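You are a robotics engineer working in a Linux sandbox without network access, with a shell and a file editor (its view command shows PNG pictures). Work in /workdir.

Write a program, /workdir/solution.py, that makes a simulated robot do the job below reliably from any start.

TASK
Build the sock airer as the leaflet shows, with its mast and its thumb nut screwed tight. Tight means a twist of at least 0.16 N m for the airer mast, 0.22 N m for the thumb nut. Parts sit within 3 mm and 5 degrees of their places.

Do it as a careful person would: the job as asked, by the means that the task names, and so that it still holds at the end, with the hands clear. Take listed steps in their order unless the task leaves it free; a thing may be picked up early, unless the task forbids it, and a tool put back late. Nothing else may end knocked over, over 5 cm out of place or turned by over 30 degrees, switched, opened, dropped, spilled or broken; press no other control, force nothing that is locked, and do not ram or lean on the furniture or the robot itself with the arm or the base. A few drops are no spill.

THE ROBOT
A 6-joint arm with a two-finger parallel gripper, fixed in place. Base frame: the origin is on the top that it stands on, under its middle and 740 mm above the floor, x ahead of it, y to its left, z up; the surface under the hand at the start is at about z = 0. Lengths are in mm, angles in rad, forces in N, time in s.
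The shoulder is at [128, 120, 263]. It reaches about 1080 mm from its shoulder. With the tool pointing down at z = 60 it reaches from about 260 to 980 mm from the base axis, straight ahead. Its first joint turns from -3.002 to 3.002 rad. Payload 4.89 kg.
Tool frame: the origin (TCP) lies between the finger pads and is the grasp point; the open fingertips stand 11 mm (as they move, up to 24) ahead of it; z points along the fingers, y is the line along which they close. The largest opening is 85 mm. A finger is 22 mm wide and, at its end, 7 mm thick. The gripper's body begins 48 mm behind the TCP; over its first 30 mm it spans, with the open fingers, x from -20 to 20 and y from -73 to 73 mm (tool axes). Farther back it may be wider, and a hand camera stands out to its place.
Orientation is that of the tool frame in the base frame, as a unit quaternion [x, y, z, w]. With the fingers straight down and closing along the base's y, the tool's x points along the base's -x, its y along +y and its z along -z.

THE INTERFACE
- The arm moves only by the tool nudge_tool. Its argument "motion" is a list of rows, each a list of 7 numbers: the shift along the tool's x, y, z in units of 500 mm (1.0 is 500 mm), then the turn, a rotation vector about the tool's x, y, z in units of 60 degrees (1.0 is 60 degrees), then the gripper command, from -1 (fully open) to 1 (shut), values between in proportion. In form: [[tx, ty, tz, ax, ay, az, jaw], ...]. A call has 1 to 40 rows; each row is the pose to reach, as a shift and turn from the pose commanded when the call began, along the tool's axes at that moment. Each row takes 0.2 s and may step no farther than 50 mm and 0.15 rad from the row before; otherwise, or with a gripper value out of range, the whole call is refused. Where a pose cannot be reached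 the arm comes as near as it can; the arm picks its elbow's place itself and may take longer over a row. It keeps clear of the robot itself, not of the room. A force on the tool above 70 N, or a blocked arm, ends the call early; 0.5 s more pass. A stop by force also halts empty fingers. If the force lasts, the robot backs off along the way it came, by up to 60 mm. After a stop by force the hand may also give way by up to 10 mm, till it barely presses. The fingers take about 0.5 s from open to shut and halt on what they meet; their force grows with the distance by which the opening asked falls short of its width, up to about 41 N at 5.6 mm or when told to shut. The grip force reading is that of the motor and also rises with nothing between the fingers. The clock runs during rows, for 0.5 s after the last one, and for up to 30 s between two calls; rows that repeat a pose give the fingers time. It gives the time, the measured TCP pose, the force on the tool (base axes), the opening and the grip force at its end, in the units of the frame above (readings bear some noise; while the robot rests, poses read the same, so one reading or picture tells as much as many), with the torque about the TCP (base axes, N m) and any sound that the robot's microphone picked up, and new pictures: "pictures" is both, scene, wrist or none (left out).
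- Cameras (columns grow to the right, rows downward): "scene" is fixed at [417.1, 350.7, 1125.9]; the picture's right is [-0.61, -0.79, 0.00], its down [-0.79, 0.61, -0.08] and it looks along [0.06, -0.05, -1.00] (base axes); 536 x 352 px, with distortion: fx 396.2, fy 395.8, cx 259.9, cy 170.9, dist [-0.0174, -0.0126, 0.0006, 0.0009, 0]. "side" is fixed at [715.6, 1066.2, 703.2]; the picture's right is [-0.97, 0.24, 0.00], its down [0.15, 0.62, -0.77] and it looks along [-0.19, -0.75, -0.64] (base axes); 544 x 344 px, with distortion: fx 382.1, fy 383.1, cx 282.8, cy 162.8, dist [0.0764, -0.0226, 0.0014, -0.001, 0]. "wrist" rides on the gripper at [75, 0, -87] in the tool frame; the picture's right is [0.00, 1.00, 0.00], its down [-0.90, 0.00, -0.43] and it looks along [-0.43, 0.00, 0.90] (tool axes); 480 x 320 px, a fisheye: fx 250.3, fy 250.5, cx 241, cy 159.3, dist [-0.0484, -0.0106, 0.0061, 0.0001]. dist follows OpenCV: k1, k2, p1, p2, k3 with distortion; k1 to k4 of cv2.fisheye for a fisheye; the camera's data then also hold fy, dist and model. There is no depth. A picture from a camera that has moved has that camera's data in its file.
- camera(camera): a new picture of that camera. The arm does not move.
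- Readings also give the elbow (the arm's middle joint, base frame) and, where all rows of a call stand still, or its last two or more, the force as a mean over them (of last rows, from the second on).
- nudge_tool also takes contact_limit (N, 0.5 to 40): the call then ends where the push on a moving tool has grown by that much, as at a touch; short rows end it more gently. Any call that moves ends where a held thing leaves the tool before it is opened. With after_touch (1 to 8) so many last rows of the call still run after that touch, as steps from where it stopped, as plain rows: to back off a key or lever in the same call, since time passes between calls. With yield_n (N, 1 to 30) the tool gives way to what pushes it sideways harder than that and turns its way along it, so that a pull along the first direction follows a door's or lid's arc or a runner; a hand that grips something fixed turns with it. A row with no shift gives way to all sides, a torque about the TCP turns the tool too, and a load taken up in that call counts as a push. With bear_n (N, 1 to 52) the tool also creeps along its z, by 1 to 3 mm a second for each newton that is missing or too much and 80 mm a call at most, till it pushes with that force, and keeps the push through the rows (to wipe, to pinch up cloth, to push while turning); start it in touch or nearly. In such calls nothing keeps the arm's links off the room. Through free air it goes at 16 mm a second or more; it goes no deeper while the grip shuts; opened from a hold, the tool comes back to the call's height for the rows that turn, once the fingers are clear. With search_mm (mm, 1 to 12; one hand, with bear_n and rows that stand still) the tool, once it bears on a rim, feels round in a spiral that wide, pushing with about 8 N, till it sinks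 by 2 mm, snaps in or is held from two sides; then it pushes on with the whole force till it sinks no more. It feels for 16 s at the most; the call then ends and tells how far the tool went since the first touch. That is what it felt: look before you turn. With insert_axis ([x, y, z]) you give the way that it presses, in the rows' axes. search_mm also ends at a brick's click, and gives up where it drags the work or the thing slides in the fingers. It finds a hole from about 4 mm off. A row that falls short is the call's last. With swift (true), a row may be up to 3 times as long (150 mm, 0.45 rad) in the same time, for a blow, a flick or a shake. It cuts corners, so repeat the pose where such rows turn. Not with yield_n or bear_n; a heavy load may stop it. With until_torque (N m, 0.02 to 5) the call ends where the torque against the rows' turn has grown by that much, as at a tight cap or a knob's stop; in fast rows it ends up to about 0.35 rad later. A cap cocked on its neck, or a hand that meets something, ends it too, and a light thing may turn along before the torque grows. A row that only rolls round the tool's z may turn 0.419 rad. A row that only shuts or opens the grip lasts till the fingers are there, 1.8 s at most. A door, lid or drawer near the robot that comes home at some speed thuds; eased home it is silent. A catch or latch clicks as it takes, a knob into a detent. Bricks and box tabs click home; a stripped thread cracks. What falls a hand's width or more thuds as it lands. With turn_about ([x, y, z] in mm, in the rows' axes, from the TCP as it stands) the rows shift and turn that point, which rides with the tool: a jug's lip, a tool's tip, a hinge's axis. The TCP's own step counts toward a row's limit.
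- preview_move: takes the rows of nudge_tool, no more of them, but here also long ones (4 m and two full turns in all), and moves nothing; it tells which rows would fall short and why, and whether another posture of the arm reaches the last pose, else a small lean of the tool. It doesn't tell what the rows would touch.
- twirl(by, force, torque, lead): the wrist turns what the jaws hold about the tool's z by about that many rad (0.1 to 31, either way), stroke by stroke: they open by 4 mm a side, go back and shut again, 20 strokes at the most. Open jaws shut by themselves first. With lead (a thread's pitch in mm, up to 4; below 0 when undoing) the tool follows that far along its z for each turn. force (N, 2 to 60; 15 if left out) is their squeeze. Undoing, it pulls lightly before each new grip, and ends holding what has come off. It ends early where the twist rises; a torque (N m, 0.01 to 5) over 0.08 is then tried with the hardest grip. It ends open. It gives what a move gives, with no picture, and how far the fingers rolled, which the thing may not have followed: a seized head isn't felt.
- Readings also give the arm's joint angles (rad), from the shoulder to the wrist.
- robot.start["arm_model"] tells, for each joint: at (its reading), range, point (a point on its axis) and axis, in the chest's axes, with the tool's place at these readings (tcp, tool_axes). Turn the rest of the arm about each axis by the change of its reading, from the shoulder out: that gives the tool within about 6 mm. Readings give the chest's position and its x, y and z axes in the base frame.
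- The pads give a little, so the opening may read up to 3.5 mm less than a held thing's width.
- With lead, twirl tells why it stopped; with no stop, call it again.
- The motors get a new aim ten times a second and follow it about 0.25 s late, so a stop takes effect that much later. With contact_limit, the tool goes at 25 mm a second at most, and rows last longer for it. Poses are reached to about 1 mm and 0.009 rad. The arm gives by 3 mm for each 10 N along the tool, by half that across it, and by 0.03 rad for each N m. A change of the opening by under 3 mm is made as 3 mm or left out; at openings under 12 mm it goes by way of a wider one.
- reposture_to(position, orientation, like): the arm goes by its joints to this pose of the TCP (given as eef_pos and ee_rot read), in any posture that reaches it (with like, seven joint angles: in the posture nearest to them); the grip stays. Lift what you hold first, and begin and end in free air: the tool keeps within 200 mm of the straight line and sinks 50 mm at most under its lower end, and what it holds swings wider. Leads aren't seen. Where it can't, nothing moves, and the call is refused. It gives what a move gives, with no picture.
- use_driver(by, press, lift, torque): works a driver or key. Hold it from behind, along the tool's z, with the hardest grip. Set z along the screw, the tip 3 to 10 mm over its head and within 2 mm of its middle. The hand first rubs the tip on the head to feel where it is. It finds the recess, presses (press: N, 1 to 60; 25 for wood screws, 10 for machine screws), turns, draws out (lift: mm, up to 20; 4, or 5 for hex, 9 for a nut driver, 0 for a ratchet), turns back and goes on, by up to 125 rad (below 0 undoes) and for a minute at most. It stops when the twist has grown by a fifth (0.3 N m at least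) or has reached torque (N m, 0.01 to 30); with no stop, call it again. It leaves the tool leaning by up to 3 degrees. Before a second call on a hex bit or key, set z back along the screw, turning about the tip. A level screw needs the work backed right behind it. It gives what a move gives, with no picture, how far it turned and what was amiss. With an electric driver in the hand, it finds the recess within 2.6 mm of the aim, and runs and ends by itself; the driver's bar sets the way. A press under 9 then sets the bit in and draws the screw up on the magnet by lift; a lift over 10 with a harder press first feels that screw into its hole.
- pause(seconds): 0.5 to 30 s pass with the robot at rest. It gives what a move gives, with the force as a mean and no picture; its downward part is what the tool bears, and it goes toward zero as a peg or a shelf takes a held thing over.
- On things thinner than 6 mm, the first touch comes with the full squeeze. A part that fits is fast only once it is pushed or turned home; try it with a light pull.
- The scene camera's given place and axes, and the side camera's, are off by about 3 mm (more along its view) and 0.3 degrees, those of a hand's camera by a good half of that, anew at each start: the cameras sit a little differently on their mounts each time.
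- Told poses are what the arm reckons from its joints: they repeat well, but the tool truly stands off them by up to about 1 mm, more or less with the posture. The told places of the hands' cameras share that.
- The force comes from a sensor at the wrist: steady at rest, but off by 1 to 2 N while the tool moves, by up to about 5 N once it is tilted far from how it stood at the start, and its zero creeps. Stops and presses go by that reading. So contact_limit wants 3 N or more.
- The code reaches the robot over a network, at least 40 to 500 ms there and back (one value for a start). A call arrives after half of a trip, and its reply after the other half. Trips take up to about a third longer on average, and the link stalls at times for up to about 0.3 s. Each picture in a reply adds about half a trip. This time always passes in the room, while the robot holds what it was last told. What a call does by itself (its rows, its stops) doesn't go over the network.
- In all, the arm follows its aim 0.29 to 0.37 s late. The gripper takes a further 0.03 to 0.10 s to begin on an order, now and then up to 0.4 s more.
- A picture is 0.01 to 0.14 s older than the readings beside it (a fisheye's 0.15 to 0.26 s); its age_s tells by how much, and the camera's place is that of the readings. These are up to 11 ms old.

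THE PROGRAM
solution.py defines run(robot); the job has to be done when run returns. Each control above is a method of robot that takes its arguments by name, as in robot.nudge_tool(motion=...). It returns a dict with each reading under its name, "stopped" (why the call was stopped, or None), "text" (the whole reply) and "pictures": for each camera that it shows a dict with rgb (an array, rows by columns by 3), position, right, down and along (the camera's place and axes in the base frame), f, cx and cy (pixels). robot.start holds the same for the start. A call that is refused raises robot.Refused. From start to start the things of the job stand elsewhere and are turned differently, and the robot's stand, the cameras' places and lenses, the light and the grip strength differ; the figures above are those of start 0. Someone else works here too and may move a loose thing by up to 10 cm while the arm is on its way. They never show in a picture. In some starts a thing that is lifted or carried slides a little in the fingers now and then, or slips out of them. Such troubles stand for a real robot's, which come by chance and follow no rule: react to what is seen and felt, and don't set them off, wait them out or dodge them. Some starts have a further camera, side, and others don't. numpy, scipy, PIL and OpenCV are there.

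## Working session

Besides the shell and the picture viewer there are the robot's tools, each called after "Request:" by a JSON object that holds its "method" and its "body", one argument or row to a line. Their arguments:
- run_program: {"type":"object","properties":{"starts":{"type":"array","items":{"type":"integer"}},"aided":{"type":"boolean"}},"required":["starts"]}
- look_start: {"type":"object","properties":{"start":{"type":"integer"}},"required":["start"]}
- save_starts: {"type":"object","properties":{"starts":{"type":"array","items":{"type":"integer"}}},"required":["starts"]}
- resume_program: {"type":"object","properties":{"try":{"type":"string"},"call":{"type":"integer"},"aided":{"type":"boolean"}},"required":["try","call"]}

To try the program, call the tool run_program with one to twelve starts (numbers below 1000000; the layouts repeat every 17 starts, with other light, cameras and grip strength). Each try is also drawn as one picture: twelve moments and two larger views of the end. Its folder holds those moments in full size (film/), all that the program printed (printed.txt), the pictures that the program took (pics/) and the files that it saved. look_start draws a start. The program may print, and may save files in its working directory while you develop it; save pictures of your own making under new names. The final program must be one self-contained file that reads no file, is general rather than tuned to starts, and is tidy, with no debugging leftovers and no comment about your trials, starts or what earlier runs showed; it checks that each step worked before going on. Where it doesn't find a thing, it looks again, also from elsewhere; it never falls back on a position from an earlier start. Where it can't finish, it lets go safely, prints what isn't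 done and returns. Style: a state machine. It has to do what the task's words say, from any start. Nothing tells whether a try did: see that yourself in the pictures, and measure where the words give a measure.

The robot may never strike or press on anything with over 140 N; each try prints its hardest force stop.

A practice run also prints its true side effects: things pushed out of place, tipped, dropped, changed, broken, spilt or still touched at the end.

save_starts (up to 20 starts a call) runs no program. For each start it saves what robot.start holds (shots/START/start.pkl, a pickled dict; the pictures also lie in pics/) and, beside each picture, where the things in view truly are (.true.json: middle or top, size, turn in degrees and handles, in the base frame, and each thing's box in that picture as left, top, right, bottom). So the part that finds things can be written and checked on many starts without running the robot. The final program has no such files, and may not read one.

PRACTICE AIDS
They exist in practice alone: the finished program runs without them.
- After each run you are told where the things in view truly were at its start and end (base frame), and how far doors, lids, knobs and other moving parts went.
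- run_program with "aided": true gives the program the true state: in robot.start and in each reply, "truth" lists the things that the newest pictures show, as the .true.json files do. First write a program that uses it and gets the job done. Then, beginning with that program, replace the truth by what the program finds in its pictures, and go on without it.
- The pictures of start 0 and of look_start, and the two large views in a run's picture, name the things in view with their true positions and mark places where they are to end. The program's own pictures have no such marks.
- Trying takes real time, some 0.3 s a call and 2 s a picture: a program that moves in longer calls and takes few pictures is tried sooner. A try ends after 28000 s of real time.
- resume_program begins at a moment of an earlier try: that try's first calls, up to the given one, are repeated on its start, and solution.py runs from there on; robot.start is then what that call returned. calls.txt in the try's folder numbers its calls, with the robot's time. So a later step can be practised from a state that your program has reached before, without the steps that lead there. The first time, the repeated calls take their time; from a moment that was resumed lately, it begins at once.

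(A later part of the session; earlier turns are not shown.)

```bash
cd /workdir; cat src/plan.py
```

```text
# ---------------------------------------------------------------- the room, and ways through it

SKY, HOVER, LIFT = 320.0, 80.0, 22.0
LINK_RADIUS, HOUSING, BLOCKED = 62.0, 28.0, 50.0
SLANTS = [UP] + [UP + slope * heading(yaw) for slope in (0.25, 0.6, 1.3) for yaw in YAWS[::3]]

TABLE = Solid((-2000, -2000, -50), (2000, 2000, 0), comfort=2)
STAND = [Solid((-120, -210, 0), (150, 120, 108), 8), drum(25, 0, 900, -85, -170)]
RACK = [Solid((-19, -72, -25), (101, 72, -14.5), comfort=4), Solid((-14, -67, -25), (13, 67, 17.5), comfort=3),
        Solid((80, -67, -25), (90, 67, 17.5), comfort=3)]
BOARD = [Solid((-105, -35, 0), (105, 35, BOARD_TOP), comfort=2), drum(5, 0, 30, -70), drum(5, 0, 30, 70)]
BACKDROP = [Solid((-2000, 335, 0), (2000, 400, 2000), comfort=20), Solid((385, 175, 0), (2000, 400, 195), comfort=20),
            Solid((-2000, 165, 0), (-385, 400, 195), comfort=20)]


def leaflet_solid(half_width):
    return Solid((-half_width, 0, -100), (half_width, 282, 0), comfort=20, pose=LEAFLET_FACE)


def columns(solids):
    return [np.array(column) for column in zip(*[(s.pose.p, s.pose.R, s.low, s.high, s.radius) for s in solids])]


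def distances(solid_columns, points):
    """How far each point is from each solid; negative inside."""
    p, R, low, high, radius = solid_columns
    local = (points - p[:, None]) @ R
    x, y, z = np.moveaxis(np.maximum(low[:, None] - local, local - high[:, None]), -1, 0)
    flat = np.hypot(np.maximum(x, 0), np.maximum(y, 0)) + np.minimum(np.maximum(x, y), 0) - radius[:, None]
    return np.hypot(np.maximum(flat, 0), np.maximum(z, 0)) + np.minimum(np.maximum(flat, z), 0)


@dataclass(eq=False)
class Part:
    """One part of the kit: where it was last seen, and whether it is built in."""
    kind: Kind
    pose: Pose = None
    fitted: bool = False
    pocket: int = None
    troubles: int = 0

    @property
    def middle(self):
        return self.pose(self.kind.middle)

    @property
    def upright(self):
        return self.pose.R[2, 2] > 0.7

    @property
    def solids(self):
        return [solid.placed(self.pose) for solid in self.kind.solids]

    def covers(self, point):
        """Whether a point lies over or under this part."""
        return distances(columns(self.solids), np.array([(point[0], point[1], self.middle[2])])).min() < 12


@dataclass
class Grasp:
    """The tool's pose in a part's frame, the width held, the opening to come in with, and how little it is liked.

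    A rough grasp only serves to lay the part down elsewhere.
    """
    pose: Pose
    width: float
    opening: float
    cost: float
    rough: bool = False

    @property
    def widths(self):
        """Between which openings the fingers hold the part."""
        return (5, self.opening - 4) if self.rough else (self.width - 4, self.width + 2)


class Space:
    """The solids that the robot has to keep clear of, with its fingers at an opening and a load in them."""

    def __init__(self, kinematics, solids, opening, load=np.zeros((0, 3))):
        self.kinematics, self.solids = kinematics, columns(solids)
        self.comfort = np.array([solid.comfort for solid in solids])
        self.balls = np.vstack([hand_balls(round(opening)), np.column_stack([load, np.zeros(len(load))])])

    def cost(self, tool, caution=1.0):
        """Zero for an easy pose well clear of things, BLOCKED or more at a touch, infinite out of reach."""
        q = self.kinematics.solve(tool)
        if q is None or q[0] < -1.86 or q[2] > 2.74:
            return math.inf
        strain = ramp(-q[2], -0.5, -0.25) + ramp(q[2], 2.55, 2.74) + ramp(abs(q[5]), 2.7, 3.0)
        joints = np.array([*self.kinematics.chain(q)[1][1:], tool.p])
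        housings = [joint + HOUSING * unit(joint - after) for joint, after in zip(joints[1:], joints[2:])]
        links = np.vstack([*np.linspace(joints[:3], joints[1:4], 5)[1:], housings])
        near = distances(self.solids, tool([(0, 0, -80)]))[:, 0] < 270
        gaps = distances(self.solids, links).min(1) - LINK_RADIUS
        hand = distances([column[near] for column in self.solids], tool(self.balls[:, :3])) - self.balls[:, 3]
        gaps[near] = np.minimum(gaps[near], hand.min(1))
        return float(strain + np.clip(caution * self.comfort / np.maximum(gaps, 1e-3) - 1, 0, BLOCKED).sum())

    def line_cost(self, start, end, caution=1.0):
        """The worst cost on a straight line, its start left out."""
        count = math.ceil(start.gap(end)[0] / 30 + 1e-6)
        return max(self.cost(start.toward(end, (i + 1) / count), caution) for i in range(count))

    def way_up(self, pose, height):
        """The clearest straight way from a pose up to a height: its cost and its end."""
        if pose.p[2] >= height:
            return 0.0, pose
        best = math.inf, pose
        for rank, way in enumerate(SLANTS):
            if best[0] <= 0.1 * rank:
                break
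            end = pose.shifted(way * (height - pose.p[2]))
            best = min(best, (0.1 * rank + self.line_cost(pose, end, 2), end), key=lambda option: option[0])
        return best

    def swing(self, start, end):
        """Poses from one to another as the joints would take them, on an even slope."""
        first, last = self.kinematics.solve(start), self.kinematics.solve(end)
        if first is None or last is None:
            return [start.toward(end, t) for t in np.linspace(0, 1, 9)[1:]]
        count = math.ceil(max(start.gap(end)[0] / 45, np.abs(last - first).max() / 0.3, 1))
        return [self.kinematics.chain(first + t * (last - first))[0].at_height(start.toward(end, t).p[2])
                for t in np.arange(1, count) / count] + [end]

    def route(self, start, goal):
        """The clearest of the ways that rise, swing across and come down; None if all are blocked."""
        best = math.inf, None
        for rank, height in enumerate((0, 170, 250, SKY)):
            if best[0] <= 0.2 * rank:
                break
            (up, first), (down, last) = self.way_up(start, height), self.way_up(goal, height)
            across = self.swing(first, last)
            over = max(self.cost(pose, 3) for pose in across)
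            if max(down, over) < BLOCKED:
                best = min(best, (0.2 * rank + up + over + down, [first, *across, goal]), key=lambda option: option[0])
        return best[1]


def backed(tool, distance):
    return tool.shifted(-distance * tool.R[:, 2])


def leant_grasp(yaw, lean, width, tip, top):
    """A grasp across an upright axis, with the fingers' lowest corner at the height tip."""
    R = pointing_down(yaw, lean)
    end = tip + FINGER_HALF_WIDTH * abs(math.sin(lean))
    rise = min(top - end, 20) / 2
    return Pose((end + rise) * UP - (finger_reach(width) - rise / math.cos(lean)) * R[:, 2], R)


def mast_grasps():
    """Grasps across the tube of the lying mast, leant toward its top so that it can be stood up."""
    for along, lean, roll, depth, flip, gap in itertools.product(
            (75, 62, 90, 105), (20, 10, 30, 40, 0, -10, -20), (0, -15, 15, -30, 30), (11, 14, 17), (0, 1), (18, 10)):
        R = turn(math.radians(roll) * UP) @ axes(-EX - math.tan(math.radians(lean)) * UP, (2 * flip - 1) * UP)
        cost = abs(along - 75) / 30 + abs(lean - 20) / 25 + abs(roll) / 15 + (depth - 11) / 15 + 2 * flip
        yield Grasp(Pose(along * UP - depth * R[:, 2], R), MAST.width, MAST.width + gap, cost + 0.8 * (gap < 18))


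def tang_grasps(leans):
    """Slanting pinches of an arm's tang, which can roll it from its back to its side, or from there onto its clips."""
    for side, lean, flip in itertools.product((-1, 1), np.radians(leans), (-1, 1)):
        z = -side * math.cos(lean) * EY - math.sin(lean) * UP
        across = math.cos(lean) * UP - side * math.sin(lean) * EY
        corner = np.array((0, -3 * side, TANG - 1 - 7 * math.tan(lean % (math.pi / 2))))
        end = corner - math.copysign(FINGER_HALF_WIDTH, lean) * across
        yield Grasp(Pose(end - finger_reach(12) * z, axes(z, -flip * across)), 12, 26, 5 + (flip < 0), True)


def arm_holds():
    """Where a fallen arm can be pinched: how far along, from which side, how near to the bar's axis, and a cost."""
    for along, roll, tip in itertools.product((20.5, 55, 85, 102), np.arange(-180, 180, 22.5), (-5, -2.5)):
        yield along, roll, tip, tip / 3
    for along, roll, tip in itertools.product((0, 40, 70, 100), (157.5, 180, -157.5), (11, 21)):
        if along or tip < 20:
            yield along, roll, tip, tip / 10


def arm_grasps():
    """Grasps across the bar from above; for a fallen arm, also from all round its bar, its clips and its tang."""
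    for lean, tip in itertools.product((0, 8, -8, 16, -16, 24), (10, 19.5)):
        pose = leant_grasp(math.pi, math.radians(lean), ARM.width, tip, ARM.height).shifted(25 * EX)
        yield Grasp(pose, ARM.width, 26, abs(lean) / 3 + 1.5 * (tip > 10))
    for (along, roll, tip, cost), lean, side, opening in itertools.product(
            arm_holds(), range(-60, 31, 15), (-1, 1), (26, 20)):
        misses_clips = not 45 < abs(roll) < 157 or along < 30 or (abs(lean) >= 30 and along < 100)
        if misses_clips:
            pose = leant_grasp(bearing(side * EX), math.radians(lean), ARM.width, tip, tip + 11)
            rolled = Pose((along - side * lean / 7, 0, BAR_MIDDLE[2]), turn(math.radians(roll) * EX))
            cost += 3 + abs(lean) / 15 + 3 * (roll % 90 > 0) + (opening < 26)
            yield Grasp(rolled @ pose, 13.5, opening, cost, True)
    yield from tang_grasps((45, 40, 20, 0, -20, -45))


def round_grasps(kind):
    """Grasps across an upright part, from all sides."""
    leans = (0, 8, -8, 15, -15) if kind is DISC else (0, 10, -10, 20, -20, 30, -30, 40, -40)
    for (rank, tip), lean, yaw, gap in itertools.product(enumerate(kind.tips), leans, YAWS, (20, 10)):
        pose = leant_grasp(yaw, math.radians(lean), kind.width, tip, kind.height)
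        yield Grasp(pose, kind.width, kind.width + gap, abs(lean) / 15 + 0.4 * rank + 0.6 * (gap < 20))
    for lean, side, yaw in itertools.product((45, 90, 135, 180) if kind in TIPPING else (), (-1, 1), YAWS):
        R = pointing_down(yaw, side * math.radians(lean))
        past = 3 if lean % 90 else 8
        yield Grasp(Pose(kind.height / 2 * UP - (finger_reach(kind.width) - past) * R[:, 2], R),
                    kind.width, kind.width + 16, 3)


@lru_cache
def grasps(kind):
    """The ways to take a part, the best liked first."""
    found = mast_grasps() if kind is MAST else arm_grasps() if kind is ARM else round_grasps(kind)
    return sorted(found, key=lambda grasp: grasp.cost)


class Room:
    """What is known of the table: the kit's parts, and the things that stand round them."""

    def __init__(self, kinematics):
        self.kinematics = kinematics
        self.parts = [Part(kind) for kind in (FOOT, DISH, MAST, CROWN, *[ARM] * POCKETS, DISC, NUT)]
        self.foot, self.crown = self.of_kind(FOOT)[0], self.of_kind(CROWN)[0]
        self.foot.fitted = True
        self.frame, self.backdrop, self.fixtures, self.plates = None, [], [], []

    def furnish(self, racks, views):
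        """Lays out the table from its two racks of arms, and from some views of it."""
        berths = [rack @ Pose(y * EY) for rack in racks for y in RACK_ROW]
        for arm, berth in zip(self.of_kind(ARM), berths):
            arm.pose = berth
        middle = np.mean([rack(BAR_MIDDLE) for rack in racks], 0)
        self.frame = Pose(middle, axes(UP, -sum(rack.R[:, 1] for rack in racks))).at_height(0)
        self.backdrop = [solid.placed(self.frame) for solid in BACKDROP]
        self.fixtures = [solid.placed(rack) for rack in racks for solid in RACK]
        self.plates = [RACK[0].placed(rack) for rack in racks]
        boards = [(score, pose, view) for view in views for score, pose in spot_board(view, self.frame.R)
                  if self.frame.inv()(pose.p)[1] < -90]
        if boards:
            _, pose, view = max(boards, key=lambda spot: spot[0])
            pose = fit_shape(view, BOARD_FACE, pose, (20, 20, 0, 0, 0, 0.02)).pose
            self.fixtures += [solid.placed(pose) for solid in BOARD]
            self.plates.append(BOARD[0].placed(pose))
        leaflets = [(score, pose, view) for view in views for score, pose in spot_leaflet(view, self.frame.R)
                    if score > 0.75 and np.linalg.norm(self.frame.inv()(pose.p) - 100 * EY) < 150]
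        if leaflets:
            _, pose, view = max(leaflets, key=lambda spot: spot[0])
            pose = fit_shape(view, LEAFLET, pose, (20, 10, 0, 0, 0, 0.08), NEAR).pose
            self.backdrop.append(leaflet_solid(215).placed(pose))
        else:
            self.backdrop.append(leaflet_solid(280).placed(self.frame @ Pose(80 * EY)))

    def from_plates(self, place):
        """How far a place lies beside the nearest flat plate, the board or a rack's base; negative over one."""
        plates = [replace(solid, low=(*solid.low[:2], -99), high=(*solid.high[:2], 99)) for solid in self.plates]
        return distances(columns(plates), place[None]).min()

    def rested(self, part):
        """The pose of a part that was spotted on the table, raised if it lies on a plate."""
        return part.pose.shifted(BOARD_TOP * UP * (part.kind is not ARM and self.from_plates(part.middle) < 0))

    def levels(self, place, radius):
        """The heights that a round part can stand flat at, in a place."""
        gap = self.from_plates(place * (1, 1, 0))
        return [0.0] * int(gap > radius - 12) + [BOARD_TOP] * int(gap < 10 or len(self.plates) < 3)

    def is_open_table(self, point):
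        """Whether a point lies over the table, and not in what stands on it for good."""
        x, y, _ = self.frame.inv()(point)
        return abs(x) < 620 and y > -430 and distances(columns(STAND + self.backdrop), point[None]).min() > 0

    def of_kind(self, kind):
        return [part for part in self.parts if part.kind is kind]

    def others(self, part):
        return [other for other in self.parts if other is not part and other.pose is not None]

    def build_in(self, part, pose):
        part.pose, part.fitted = pose, True
        if part.kind is ARM:
            part.pocket = min(range(POCKETS), key=lambda index: self.pocket(index).gap(pose)[0])

    def move_airer(self, place):
        shift = (place - self.foot.pose.p) * (1, 1, 0)
        for part in self.parts:
            if part.fitted:
                part.pose = part.pose.shifted(shift)

    def move_crown(self, pose):
        self.crown.pose = pose
        for arm in self.of_kind(ARM):
            if arm.fitted:
                arm.pose = self.pocket(arm.pocket)

    def pocket(self, index):
        """An arm's pose in one of the crown's pockets."""
        return self.crown.pose @ Pose(R=turn(pocket_angle(index) * UP)) @ Pose((POCKET_RADIUS, 0, CROWN.height - TANG))

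    def open_pockets(self):
        return sorted(set(range(POCKETS)) - {arm.pocket for arm in self.of_kind(ARM) if arm.fitted})

    def pocket_seats(self):
        """The open pockets with their costs: first one that balances the crown, then one near the wrist's stop."""
        free, blind = self.open_pockets(), self.kinematics.swivel(self.crown.pose.p) + math.pi
        return [(2 * ((index + POCKETS // 2) % POCKETS in free)
                 + abs(wrap(bearing(self.pocket(index).R[:, 0]) - blind)) / 2, self.pocket(index)) for index in free]

    def clear_places(self, part):
        """The three clearest stretches of the table that are within easy reach, each with a cost."""
        x, y = np.meshgrid(np.arange(-400, 401, 20), np.arange(-340, -59, 20))
        places = self.frame(np.column_stack([x.ravel(), y.ravel(), np.full(x.size, 10)]))
        solids = STAND + self.backdrop + self.fixtures + [drum(150, 0, 300).placed(self.foot.pose)]
        clear = distances(columns(solids + [s for other in self.others(part) for s in other.solids]), places).min(0)
        x, y, _ = (places - self.kinematics.origin).T
        cost = np.maximum(abs(np.hypot(x, y) - 560) - 150, 0) / 40 + 5 * np.maximum(-1.15 - np.arctan2(y, x), 0)
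        cost += np.maximum(150 - clear, 0) / 40 + np.maximum(80 - clear, 0)
        for _ in range(3):
            best = np.argmin(cost)
            yield cost[best], places[best] * (1, 1, 0)
            cost[np.linalg.norm(places - places[best], axis=1) < 100] = math.inf

    def rests(self, part, place):
        """Poses for a part at a place on the table. Those that it cannot be fitted from cost more."""
        across = [heading(bearing(place - self.kinematics.origin) + side * math.pi / 2) for side in (-1, 1)]
        frames = [Pose(place, turn(yaw * UP)) for yaw in YAWS]
        if part.kind is MAST:
            return [(0, lying_mast(place - 80 * way, way)) for way in across]
        if part.kind is ARM:
            space = self.space(26, part)
            lying = [(cost, frame @ posture, lean) for frame in frames[::2]
                     for cost, posture, lean in ((10, ON_SIDES[0], 40), (10, ON_SIDES[1], 40), (20, ON_BACK, -45))]
            return [(0, frame @ ON_CLIPS) for frame in frames] + [
                (cost + min(space.cost(backed(pose @ pinch.pose, 10), 2) for pinch in tang_grasps([lean])), pose)
                for cost, pose, lean in lying]
        if part.kind in TIPPING and not part.upright:
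            rims = [Pose(place, axes(UP, way)) @ on_its_rim(part.kind) for way in across]
            return [(0, frame) for frame in frames] + [(16, frame @ upside_down(part.kind)) for frame in frames] + [
                (8, rim @ Pose(R=turn(roll * UP))) for rim in rims for roll in YAWS]
        return [(0, frame) for frame in frames]

    def resting_places(self, part):
        """Poses to lay a part down in, each with a cost."""
        places = list(self.clear_places(part))
        return [(cost + remote - places[0][0], pose)
                for remote, place in places for cost, pose in self.rests(part, place)]

    def cost_under_arms(self, part):
        """What it would cost to take a part once all arms are in."""
        wheel = [solid.placed(self.pocket(index)) for index in range(POCKETS) for solid in ARM.solids]
        room = copy.copy(self)
        room.fixtures = self.fixtures + wheel
        return room.best_grasp(part, self.resting_places(part), Pose(R=pointing_down(0)))[0]

    def space(self, opening, spare=None, load=None):
        """The space for the hand, but for the spare part; load is that part's pose in the hand, if it is held."""
        solids = [TABLE, *STAND, *self.backdrop, *self.fixtures]
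        solids += [solid for part in self.others(spare) for solid in part.solids]
        return Space(self.kinematics, solids, opening, *([load(spare.kind.points)] if load else []))

    def best_seat(self, part, grasp, seats, limit=math.inf):
        """The cost and the pose of the seat, out of several, that a grasp reaches best; None if all cost too much."""
        space, best = self.space(grasp.opening, part), (limit, None)
        for cost, seat in sorted(seats, key=lambda option: option[0]):
            if cost >= best[0]:
                break
            tool = seat @ grasp.pose
            cost += abs(tool.R[2, 1])
            for pose, caution in ((tool, 0.2), (backed(tool, 40), 1), (tool.shifted(HOVER * UP), 2)):
                cost += space.cost(pose, caution) if cost < best[0] else 0
            best = min(best, (cost, seat), key=lambda option: option[0])
        return best

    def best_grasp(self, part, seats, near, shunned=(), rough=False):
        """The grasp that takes a part most easily and can bring it to one of its seats, with its cost.

        Of equal grasps it takes the one nearest to the axes `near`, and it avoids those like the shunned ones.
        """
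        shut, spaces, best = self.space(part.kind.width, part), {}, (BLOCKED, None)
        for grasp in grasps(part.kind):
            if grasp.cost >= best[0]:
                break
            tool = part.pose @ grasp.pose
            if tool.R[2, 2] > -0.4 or grasp.rough > rough:
                continue
            if grasp.opening not in spaces:
                spaces[grasp.opening] = self.space(grasp.opening, part)
            space = spaces[grasp.opening]
            costs = [lambda: 0.1 * tool.gap(near)[1] + 3 * sum(grasp.pose.gap(old.pose)[1] < 0.3 for old in shunned),
                     lambda: 3 * max(-tool.R[2, 0] - 0.4, 0) + space.cost(tool) + shut.cost(tool),
                     lambda: shut.cost(tool.shifted(LIFT * UP)) + space.line_cost(tool, backed(tool, HOVER)),
                     lambda: space.way_up(backed(tool, HOVER), 280)[0],
                     lambda: self.best_seat(part, grasp, seats, best[0] - total + 1e-6)[0]]
            total = grasp.cost
            for cost in costs:
                total += cost() if total < best[0] else 0
            best = min(best, (total, grasp), key=lambda option: option[0])
        return best
```

```bash
cd /workdir; cat src/parts.py
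```

```text
# ---------------------------------------------------------------- the kit

@dataclass
class Solid:
    """A box in a frame, widened by a radius round its z, and the room that the robot likes to leave it."""
    low: tuple
    high: tuple
    radius: float = 0.0
    comfort: float = 10.0
    pose: Pose = Pose()

    def placed(self, pose):
        return replace(self, pose=pose @ self.pose)


def drum(radius, low, high, x=0.0, y=0.0):
    return Solid((x, y, low), (x, y, high), radius)


def rectangle(x0, x1, width, angle=0.0):
    corners = ((x0, -width / 2), (x1, -width / 2), (x1, width / 2), (x0, width / 2))
    return [(turn(angle * UP) @ (x, y, 0))[:2] for x, y in corners]


class Kind:
    """A part of the kit. Its origin is the middle of the face that it is fitted by, its z the way up then."""

    def __init__(self, name, shape, width=0.0, tips=(), solids=None):
        self.name, self.shape, self.colour = name, shape, shape.colours[0]
        self.width, self.tips = width, tips
        self.solids = solids or [drum(*size) for size in shape.drums]
        self.points = thinned(shape.edges[:, 0], 7)
        self.middle = self.points.mean(0)
        self.radius = np.hypot(*shape.edges[:, 0, :2].T).max()
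        self.height = shape.edges[:, 0, 2].max()
        self.top = max(solid.high[2] for solid in self.solids)


POCKETS, POCKET_RADIUS, TANG, CLIP_DROP = 6, 19.0, 18.0, 9.0


def pocket_angle(index):
    return 2 * math.pi * index / POCKETS


@lru_cache
def crown_shape(open_pockets=tuple(range(POCKETS))):
    shape = Shape().cylinder(58, 0, 24, "red", CREASE).cylinder(10.8, 0, 24, "red", HOLE)
    for index in open_pockets:
        shape.prism(rectangle(POCKET_RADIUS - 6.5, POCKET_RADIUS + 6.5, 9, pocket_angle(index)), 0, 24, "red", HOLE)
    return shape


def arm_shape(tang=((-6, 0), (6, 0), (6, TANG)), end=111.5, row=(0.0,)):
    """What shows of an arm or a row of them, from the outline of the tang and the end of the bar, which runs along x."""
    shape, outline = Shape(1.5), [*tang, (end, TANG), (end, 31.5), (-6, 31.5)]
    for y in row:
        shape.prism(outline, -4, 4, "blue", pitch=len(row), frame=Pose(y * EY, turn(math.pi / 2 * EX)))
    return shape


FOOT = Kind("foot", Shape().cylinder(151, 0, 11.5, "grey", CREASE), solids=[drum(76, 0, 14), drum(16, 0, 50)])
DISH = Kind("dish", Shape().cylinder(132.5, 0, 12, "white").cylinder(122.3, 0, 12, "white", HOLE)
            .cylinder(33.4, 0, 21.5, "white", HOLE), 41, (6, 9), [drum(66, 0, 12), drum(21, 0, 22)])
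MAST = Kind("mast", Shape().cylinder(40, 0, 6, "black").cylinder(27.5, 6, 40, "black").cylinder(18, 40, 130, "metal")
            .cylinder(26, 130, 135, "metal").cylinder(10, 135, 179, "metal").cylinder(8, 179, 193, "metal"), 18)
CROWN = Kind("crown", crown_shape(), 58, (4, 10, 13))
ARM = Kind("arm", arm_shape(), 8, solids=[Solid((-6, -4, -9), (112, 4, 32))])
DISC = Kind("disc", Shape().cylinder(54.7, 0, 8, "yellow", CREASE).cylinder(11.2, 0, 8, "yellow", HOLE), 54, (2, 3.5))
NUT = Kind("nut", Shape().cylinder(34, 0, 20.6, "black"), 34, (4, 7, 10), [drum(17, 0, 25)])
BAR_MIDDLE = np.array([53, 0, 24.75])
ON_CLIPS = Pose((-53, 0, CLIP_DROP))
ON_SIDES = [Pose(4 * UP, turn(side * math.pi / 2 * EX)) @ Pose(-BAR_MIDDLE) for side in (-1, 1)]
ON_BACK = Pose((-53, 0, ARM.height), turn(math.pi * EX))
ARM.points = np.vstack([ARM.points, [(x, 0, -CLIP_DROP) for x in (40, 70, 100)]])

TIPPING = (CROWN, NUT)
SEAT = {DISH: 14.0, MAST: 36.0, CROWN: 171.0, ARM: 177.0, DISC: 209.5, NUT: 217.5}
STUD_TOP, MAST_TOP, PITCH = 50.0, 230.0, 1.5
RACK_SEAT, RACK_TOP, RACK_ROW, BOARD_TOP = 22.5, 40.0, (-42.0, 0.0, 42.0), 8.0
BAR, RACK_BARS = (arm_shape([(-7.5, TANG - 1.5), (20, TANG)], row=row) for row in ([0.0], RACK_ROW))
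TANG_END = arm_shape(end=25)
BOARD_FACE = Shape().prism(rectangle(-105, 105, 70), 0, BOARD_TOP, "wood", pitch=4)
LEAFLET_FACE = Pose((0, 0, 0), turn(math.radians(70) * EX))
LEAFLET = Shape().prism([(-210, 0), (210, 0), (210, 282), (-210, 282)], -1, 0, "white", pitch=8, frame=LEAFLET_FACE)


# ---------------------------------------------------------------- finding things in a picture

class Ground:
    """A picture redrawn on a level plane, in squares along the axes of a frame on that plane."""

    def __init__(self, view, height, R=np.eye(3)):
        camera = view.camera
        reach = min(900.0, 1.7 * camera.p[2])
        middle = camera.p + camera.R[:, 2] * min(camera.p[2], reach / 2)
        self.view, self.step = view, reach / 260
        self.frame = Pose((middle[0], middle[1], height), R)
        x, y = np.meshgrid(*[np.arange(-260, 261) * self.step] * 2)
        self.points = self.frame(np.stack([x, y, 0 * x], -1))
        self.uv = view.project(self.points)
        self.seen = view.sample(view.usable, self.uv)

    def colour(self, name):
        return self.view.sample(self.view.colours[name], self.uv) * self.seen

    def share(self, name, size, inside):
        """How much of a colour lies in a patch round each square; hidden squares count half."""
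        count = math.ceil(size / self.step)
        patch = inside(*np.meshgrid(*[np.arange(-count, count + 1) * self.step] * 2)).astype(np.float32)
        return cv2.filter2D(self.colour(name), -1, patch) / cv2.filter2D(0.5 + 0.5 * self.seen, -1, patch)

    def ring(self, name, inner, outer):
        return self.share(name, outer, lambda x, y: (np.hypot(x, y) >= inner) & (np.hypot(x, y) <= outer))

    def peaks(self, score, least, apart):
        tops = (score == ndimage.maximum_filter(score, int(apart / self.step) | 1)) & (score > least)
        return sorted(zip(score[tops], self.points[tops]), key=lambda peak: -peak[0])[:8]


def upside_down(kind):
    """A round part's pose on its head, in a frame on the table under its middle."""
    return Pose(kind.top * UP, turn(math.pi * EX))


def on_its_rim(kind):
    """A round part's pose with its top along x, in a frame on the table under its middle."""
    return Pose((-kind.height / 2, 0, kind.radius), turn(math.pi / 2 * EY))


def spot_round(view, kind):
    """Places where a round part may lie, as scores and poses."""
    ground, r = Ground(view, kind.height / 2), kind.radius
    hollow = 0.4 * r if kind in (DISH, FOOT, DISC) else 0
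    body, beyond = ground.ring(kind.colour, hollow, 0.8 * r), ground.ring(kind.colour, r + 6, r + 16)
    score = body * (1 - beyond) * ramp(ground.ring("ground", r + 6, r + 16), 0.1, 0.8)
    rims = [Pose(R=turn(yaw * UP)) @ on_its_rim(kind) for yaw in YAWS[:12:2] if kind in TIPPING]
    return [(score - 0.02 * (posture in rims), Pose(p).at_height(0) @ posture)
            for score, p in ground.peaks(score, 0.25, r) for posture in [Pose(), *rims]]


def lying_mast(socket, way, dip=0.053):
    """The mast's pose when it lies on its flange and its collar."""
    return Pose(socket, axes(unit(way * (1, 1, 0)) - dip * UP, UP)).at_height(20)


def spot_mast(view):
    """Places where the mast may lie: a black socket with a bright tube running from it."""
    ground, spots = Ground(view, 17), []
    ways = np.array([heading(angle) for angle in np.radians(np.arange(0, 360, 2))])
    sideways = np.cross(UP, ways)[:, None]
    for black, p in ground.peaks(ground.ring("black", 0, 13) * (1 - ground.ring("black", 30, 40)), 0.4, 30):
        tube = p + ways[:, None] * np.arange(28, 150, 4)[:, None]
        flanks = np.concatenate([tube + 24 * sideways, tube - 24 * sideways], 1)
        score = black * view.share("metal", tube) * (1 - view.share("metal", flanks))
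        way = ways[np.argmax(ndimage.gaussian_filter1d(score, 1, mode="wrap"))]
        spots.append((score.max(), lying_mast(p - 20 * way, way)))
    return [spot for spot in spots if spot[0] > 0.25]


def long_axis(points):
    """The middle, the direction and the length of a long cloud of points."""
    way = np.linalg.svd(points - points.mean(0), full_matrices=False)[2][0]
    along = points @ way
    return points.mean(0) + way * ((along.max() + along.min()) / 2 - along.mean()), way, np.ptp(along)


def spot_arm(view):
    """Places where an arm may be, each as if it stood in a rack. Which end bears the tang is left open."""
    ground, spots = Ground(view, RACK_SEAT + 27), []
    labels, count = ndimage.label(ground.colour("blue") > 0.4)
    for index in np.flatnonzero(np.bincount(labels.ravel())[1:] * ground.step ** 2 > 350) + 1:
        points = ground.points[labels == index]
        middle, way, length = long_axis(points)
        if 70 < length < 150 and len(points) * ground.step ** 2 < 24 * length:
            spots.append((1 - abs(length - 118) / 60, Pose(middle, axes(UP, way)) @ Pose((-53, 0, -27))))
    return spots


def find_racks(views, robot_place):
    """The poses of the middle arms of the two racks. A rack holds three arms abreast, their tangs toward the robot."""
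    def offsets(pose):
        local = pose.inv()(middles) - BAR_MIDDLE
        return [off[(abs(off) < (20, 13, 9)).all(1)] for off in (local - y * EY for y in RACK_ROW)]

    spots, racks = [pose for view in views for _, pose in spot_arm(view)], []
    middles = np.array([pose(BAR_MIDDLE) for pose in spots])
    for pose in sorted(spots, key=lambda pose: sorted(map(len, offsets(pose))), reverse=True):
        if all(map(len, offsets(pose))) and all(math.dist(pose(BAR_MIDDLE), rack(BAR_MIDDLE)) > 130 for rack in racks):
            racks.append(pose @ Pose(np.median(np.vstack(offsets(pose)), 0)))
    away = sum(rack(BAR_MIDDLE) - robot_place for rack in racks[:2])
    end_for_end = Pose((106, 0, 0), turn(math.pi * UP))
    return [fit_rack(views, rack if rack.R[:, 0] @ away > 0 else rack @ end_for_end) for rack in racks[:2]]


def fit_rack(views, guess):
    """Measures the arms in a rack, in the hand camera's views that show them well."""
    about, slack = Pose(guess(BAR_MIDDLE)), (8, 8, 0, 0, 0, 0.04)
    clear = [view for view in views if view.tool and view.shows(guess(RACK_BARS.edges[:, 0])) > 0.5
             and fit_jointly([view], RACK_BARS, guess, slack, NEAR[1:], about).good()]
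    return fit_jointly(clear, RACK_BARS, guess, slack, NEAR[1:], about).pose if clear else guess


def spot_board(view, R):
    """Places where the flat wooden board may lie, square to the given axes."""
    ground = Ground(view, 8, R)
    body = ground.share("wood", 100, lambda x, y: (abs(x) < 98) & (abs(y) < 33))
    border = ground.share("table", 115, lambda x, y: (abs(y) < 50) & ((abs(x) > 103) | (abs(y) > 38)))
    return [(score, Pose(p, R).at_height(0)) for score, p in ground.peaks(body * border, 0.3, 100)]


def spot_leaflet(view, R):
    """Places where the leaflet's front edge may stand, square to the given axes."""
    ground = Ground(view, 0, R)
    body = ground.share("white", 210, lambda x, y: (abs(x) < 205) & (y > 4) & (y < 20))
    front = ground.share("table", 210, lambda x, y: (abs(x) < 205) & (y < -4) & (y > -20))
    ends = ground.share("white", 250, lambda x, y: (abs(x) > 215) & (y > -5) & (y < 15))
    return [(score, Pose(p, R)) for score, p in ground.peaks(body * front * (1 - ends), 0.25, 150)]


def spot(view, kind):
    spots = spot_mast(view) if kind is MAST else spot_arm(view) if kind is ARM else spot_round(view, kind)
    return sorted(spots, key=lambda found: -found[0])


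def mast_can_lie(pose, levels):
    """Whether the mast is borne at its flange and further up, and sinks in nowhere."""
    flange, *upper = [[pose(along * UP)[2] - radius - level for level in levels(pose(along * UP), 4)]
                      for along, radius in ((3, 20), (80, 9), (120, 9), (132, 13))]
    borne = all(min(map(abs, gaps)) < 4 for gaps in (flange, sum(upper, [])))
    return borne and all(max(gaps) > -2 for gaps in (flange, *upper))


def fit_lying_mast(view, guess, levels):
    """Measures the mast where it lies: most likely on the table, or with its collar or its flange up on a plate."""
    free = fit_shape(view, MAST.shape, guess, (2.5, 20, 20, 0.15, 0.06, 0), about=guess @ Pose(80 * UP))
    rests = [lying_mast(free.pose.p, free.pose.R[:, 2], dip).shifted(level * UP)
             for level, dip in ((0, 0.05), (0, 0), (BOARD_TOP, 0.105), (BOARD_TOP, 0.05))]
    fits = [fit_shape(view, MAST.shape, rest, (0.1, 8, 12, 0.05, 0.008, 0), NEAR, rest)
            for rest in rests if mast_can_lie(rest, levels)]
    return max([*fits, free], key=lambda fit: fit.count * (0.7 if fit is free else 1 - fit.pose.p[2] / 200))


def blue_clouds(views, place):
    """The two largest clouds of points round a place that three views show in blue."""
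    steps = np.arange(-140, 141, 2.5)
    grid = np.stack(np.meshgrid(place[0] + steps, place[1] + steps, np.arange(1.5, 250, 3)), -1)
    votes = sum(view.sample(view.usable * view.colours["blue"], view.project(grid)) > 0.3 for view in views)
    blue = votes >= min(3, len(views))
    labels = ndimage.label(ndimage.binary_dilation(blue, iterations=4))[0] * blue
    sizes = np.bincount(labels[blue], minlength=1)
    return [grid[labels == index] for index in np.argsort(-sizes)[:2] if sizes[index] > 100]


def fit_arm_along(views, middle, way, last):
    """The best fit of an arm whose bar lies on a line. One that hides its tang stands and points as it last did."""
    def merit(fit):
        return fit.share * fit.count * (60 + fit.pose.R[:, 0] @ last.R[:, 0] + 3 * fit.pose.R[2, 2])

    frames = [Pose(middle, axes(end * way, UP) @ turn(roll * UP) @ axes(EX, UP))
              for end in (-1, 1) for roll in YAWS[::3]]
    fits = [fit_jointly(views, ARM.shape, frame @ Pose(-BAR_MIDDLE), (8, 4, 4, 0.15, 0.08, 0.08), NEAR, frame)
            for frame in frames]
    return max(fits, key=merit)


def fit_fallen_arm(views, last):
    """Measures an arm in any posture near its last pose."""
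    fit = Fit(last, 0.0, 0)
    for cloud in blue_clouds(views, last(BAR_MIDDLE)) if len(views) > 1 else ():
        middle, way, length = long_axis(cloud)
        telling = [view for view in views if view.shows(cloud) > 0.4]
        if 70 < length < 160 and len(telling) > 1:
            rough = fit_arm_along(telling, middle, way, last).pose
            fit = best_fit([fit, fit_arm_along(telling, rough(BAR_MIDDLE), rough.R[:, 0], last)])
    for level, posture in itertools.product((0, BOARD_TOP, RACK_TOP), (ON_CLIPS, ON_BACK, *ON_SIDES)):
        rest = Pose(fit.pose(BAR_MIDDLE), axes(UP, fit.pose.R[:, 0])).at_height(level) @ posture
        ends = BAR_MIDDLE + np.outer((-58, 58), EX)
        if np.linalg.norm(rest(ends) - fit.pose(ends), axis=1).max() < 4 and rest.gap(fit.pose)[1] < 0.55:
            return replace(fit, pose=rest)
    return fit


def fit_loose_arm(view, guess):
    """Measures an arm whose posture is known."""
    racked = guess.R[2, 2] > 0.99 and abs(guess.p[2] - RACK_SEAT) < 3
    return fit_shape(view, BAR if racked else ARM.shape, guess, (8, 8, 0, 0, 0, 0.05), about=Pose(guess(BAR_MIDDLE)))


def fit_standing(view, kind, guess, levels):
    """Measures a round part that stands or leans; levels(place, radius) gives the heights that it can stand flat at."""
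    shape = crown_shape(()) if kind is CROWN else kind.shape
    fit = fit_shape(view, shape, guess, (20, 20, 5, 0.06, 0.06, 0), about=guess @ Pose(kind.middle))
    level = min(levels(fit.pose.p, kind.radius), key=lambda level: abs(level - fit.pose.p[2]), default=math.inf)
    if abs(fit.pose.p[2] - level) < 7.5 and fit.pose.R[2, 2] > math.cos(0.1):
        flat = Pose(fit.pose.p, axes(UP, fit.pose.R[:, 0])).at_height(level)
        fit = fit_shape(view, shape, flat, (4, 4, 0.3, 0, 0, 0), NEAR)
    if kind is CROWN:
        turned = [fit.pose @ Pose(R=turn(yaw * UP)) for yaw in np.radians(np.arange(-24, 30, 12))]
        return best_fit([fit_shape(view, kind.shape, pose, (1, 1, 0, 0, 0, 0.2), FINE, pose) for pose in turned])
    return fit


def shows_holes(view, pose, holes, face):
    """Whether a ring of points on a part is much darker than another; each is a radius, a height and a turn."""
    rings = [[radius * heading(pocket_angle(i + phase)) + height * UP for i in range(POCKETS)]
             for radius, height, phase in (holes, face)]
    dark, light = (np.median(view.sample(view.rgb, view.project(pose(ring))).sum(1)) for ring in rings)
    return dark < 0.38 * light


def fit_round(view, kind, guess, levels):
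    """Measures a round part. The crown's pockets and the nut's hole tell which way up these stand."""
    if abs(guess.R[2, 2]) < 0.7:
        shape = crown_shape(()) if kind is CROWN else kind.shape
        return fit_shape(view, shape, guess, (15, 15, 1, 0, 0, 0.25), about=Pose(guess(kind.middle)))
    standing = guess if guess.R[2, 2] > 0 else guess @ upside_down(kind).inv()
    fit = fit_standing(view, kind, standing, levels)
    pockets = [(POCKET_RADIUS, CROWN.height, phase) for phase in (0, 0.5)]
    if kind not in TIPPING or kind is CROWN and shows_holes(view, fit.pose, *pockets):
        return fit
    on_head = Pose(fit.pose.p).at_height(standing.p[2]) @ upside_down(kind)
    turned = fit_shape(view, kind.shape, on_head, (6, 6, 0.2, 0, 0, 0), NEAR)
    return turned if kind is CROWN or shows_holes(view, turned.pose, (2, 0, 0), (10, 0, 0)) else fit


def fit_loose(view, kind, guess, levels):
    """Measures a part that lies about, near a guessed pose."""
    if kind is MAST:
        return fit_lying_mast(view, guess, levels)
    return fit_loose_arm(view, guess) if kind is ARM else fit_round(view, kind, guess, levels)


def fit_held(view, kind, guess):
    """Measures a part in the fingers, where it may have slid, or swung round the line that they close along."""
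    if kind is ARM:
        return fit_held_arm(view, guess)
    up = guess.R[:, 2] if kind is not MAST else np.cross(guess.R[:, 2], view.tool.R[:, 1])
    about = Pose(view.tool((0, 0, 15)), axes(up, np.cross(view.tool.R[:, 1], up)))
    yaw = 0.05 if kind is CROWN else 0.004
    firm = fit_shape(view, kind.shape, guess, (1, 0.5, 0.3, 0.004, 0.004, yaw), FINE, about)
    slid = best_fit([fit_shape(view, kind.shape, guess.shifted(-drop * UP), (3, 0.5, 3, 0.004, 0.04, yaw), NEAR, about)
                     for drop in ((0,) if firm.good(0.8) else (0, 8, 16))])
    distance, angle = slid.pose.gap(guess)
    least = firm.count * (0.9 if distance > 3 or angle > 0.06 else 1.1)
    return slid if slid.share > firm.share + 0.02 and slid.count > least else firm


def fit_held_arm(view, guess):
    """Measures an arm in the fingers. It shows as a blue strip, whose ends tell how it has swung."""
    def swung(shift, angle):
        return guess @ Pose(shift * EX, turn(angle * EY))

    ends = np.array([(-5.6, 0, 0.4), (111.1, 0, 31.1)])
    tip, far = view.project(guess(ends))
    line = tip + np.arange(-0.1, 1.3, 0.002)[:, None] * (far - tip)
    tint, black = (view.sample(view.colours[name], line) for name in ("bluish", "black"))
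    deep, pale = (line[ndimage.binary_opening(mask, np.ones(9)), 1] for mask in (tint > 0.5, tint * (1 - black) > 0.1))
    if not len(deep) or not len(pale):
        return Fit(guess, 0.0, 0)
    shift, angle = least_squares(lambda x: view.project(swung(*x)(ends))[:, 1] - (deep[0], pale[-1]), (0, 0),
                                 x_scale=(1, 0.02)).x
    pose = swung(shift, angle if angle > 0.06 and pale[-1] < view.last_row else 0)
    return fit_shape(view, TANG_END, pose, (1.5, 1, 0, 0, 0, 0), FINE, pose)


def fit_seated(view, kind, guess, play=3.0):
    """Measures a part on the airer, where it may stand off its axis by some play."""
    shape, about = (BAR, guess @ Pose(TANG * UP)) if kind is ARM else (kind.shape, guess)
    tilt = {ARM: 0.06, CROWN: 0.03}.get(kind, 0.005 * play)
    return fit_shape(view, shape, guess, (play, play, 4, tilt, tilt, 0.1 * (kind in (CROWN, ARM))), NEAR, about)
```

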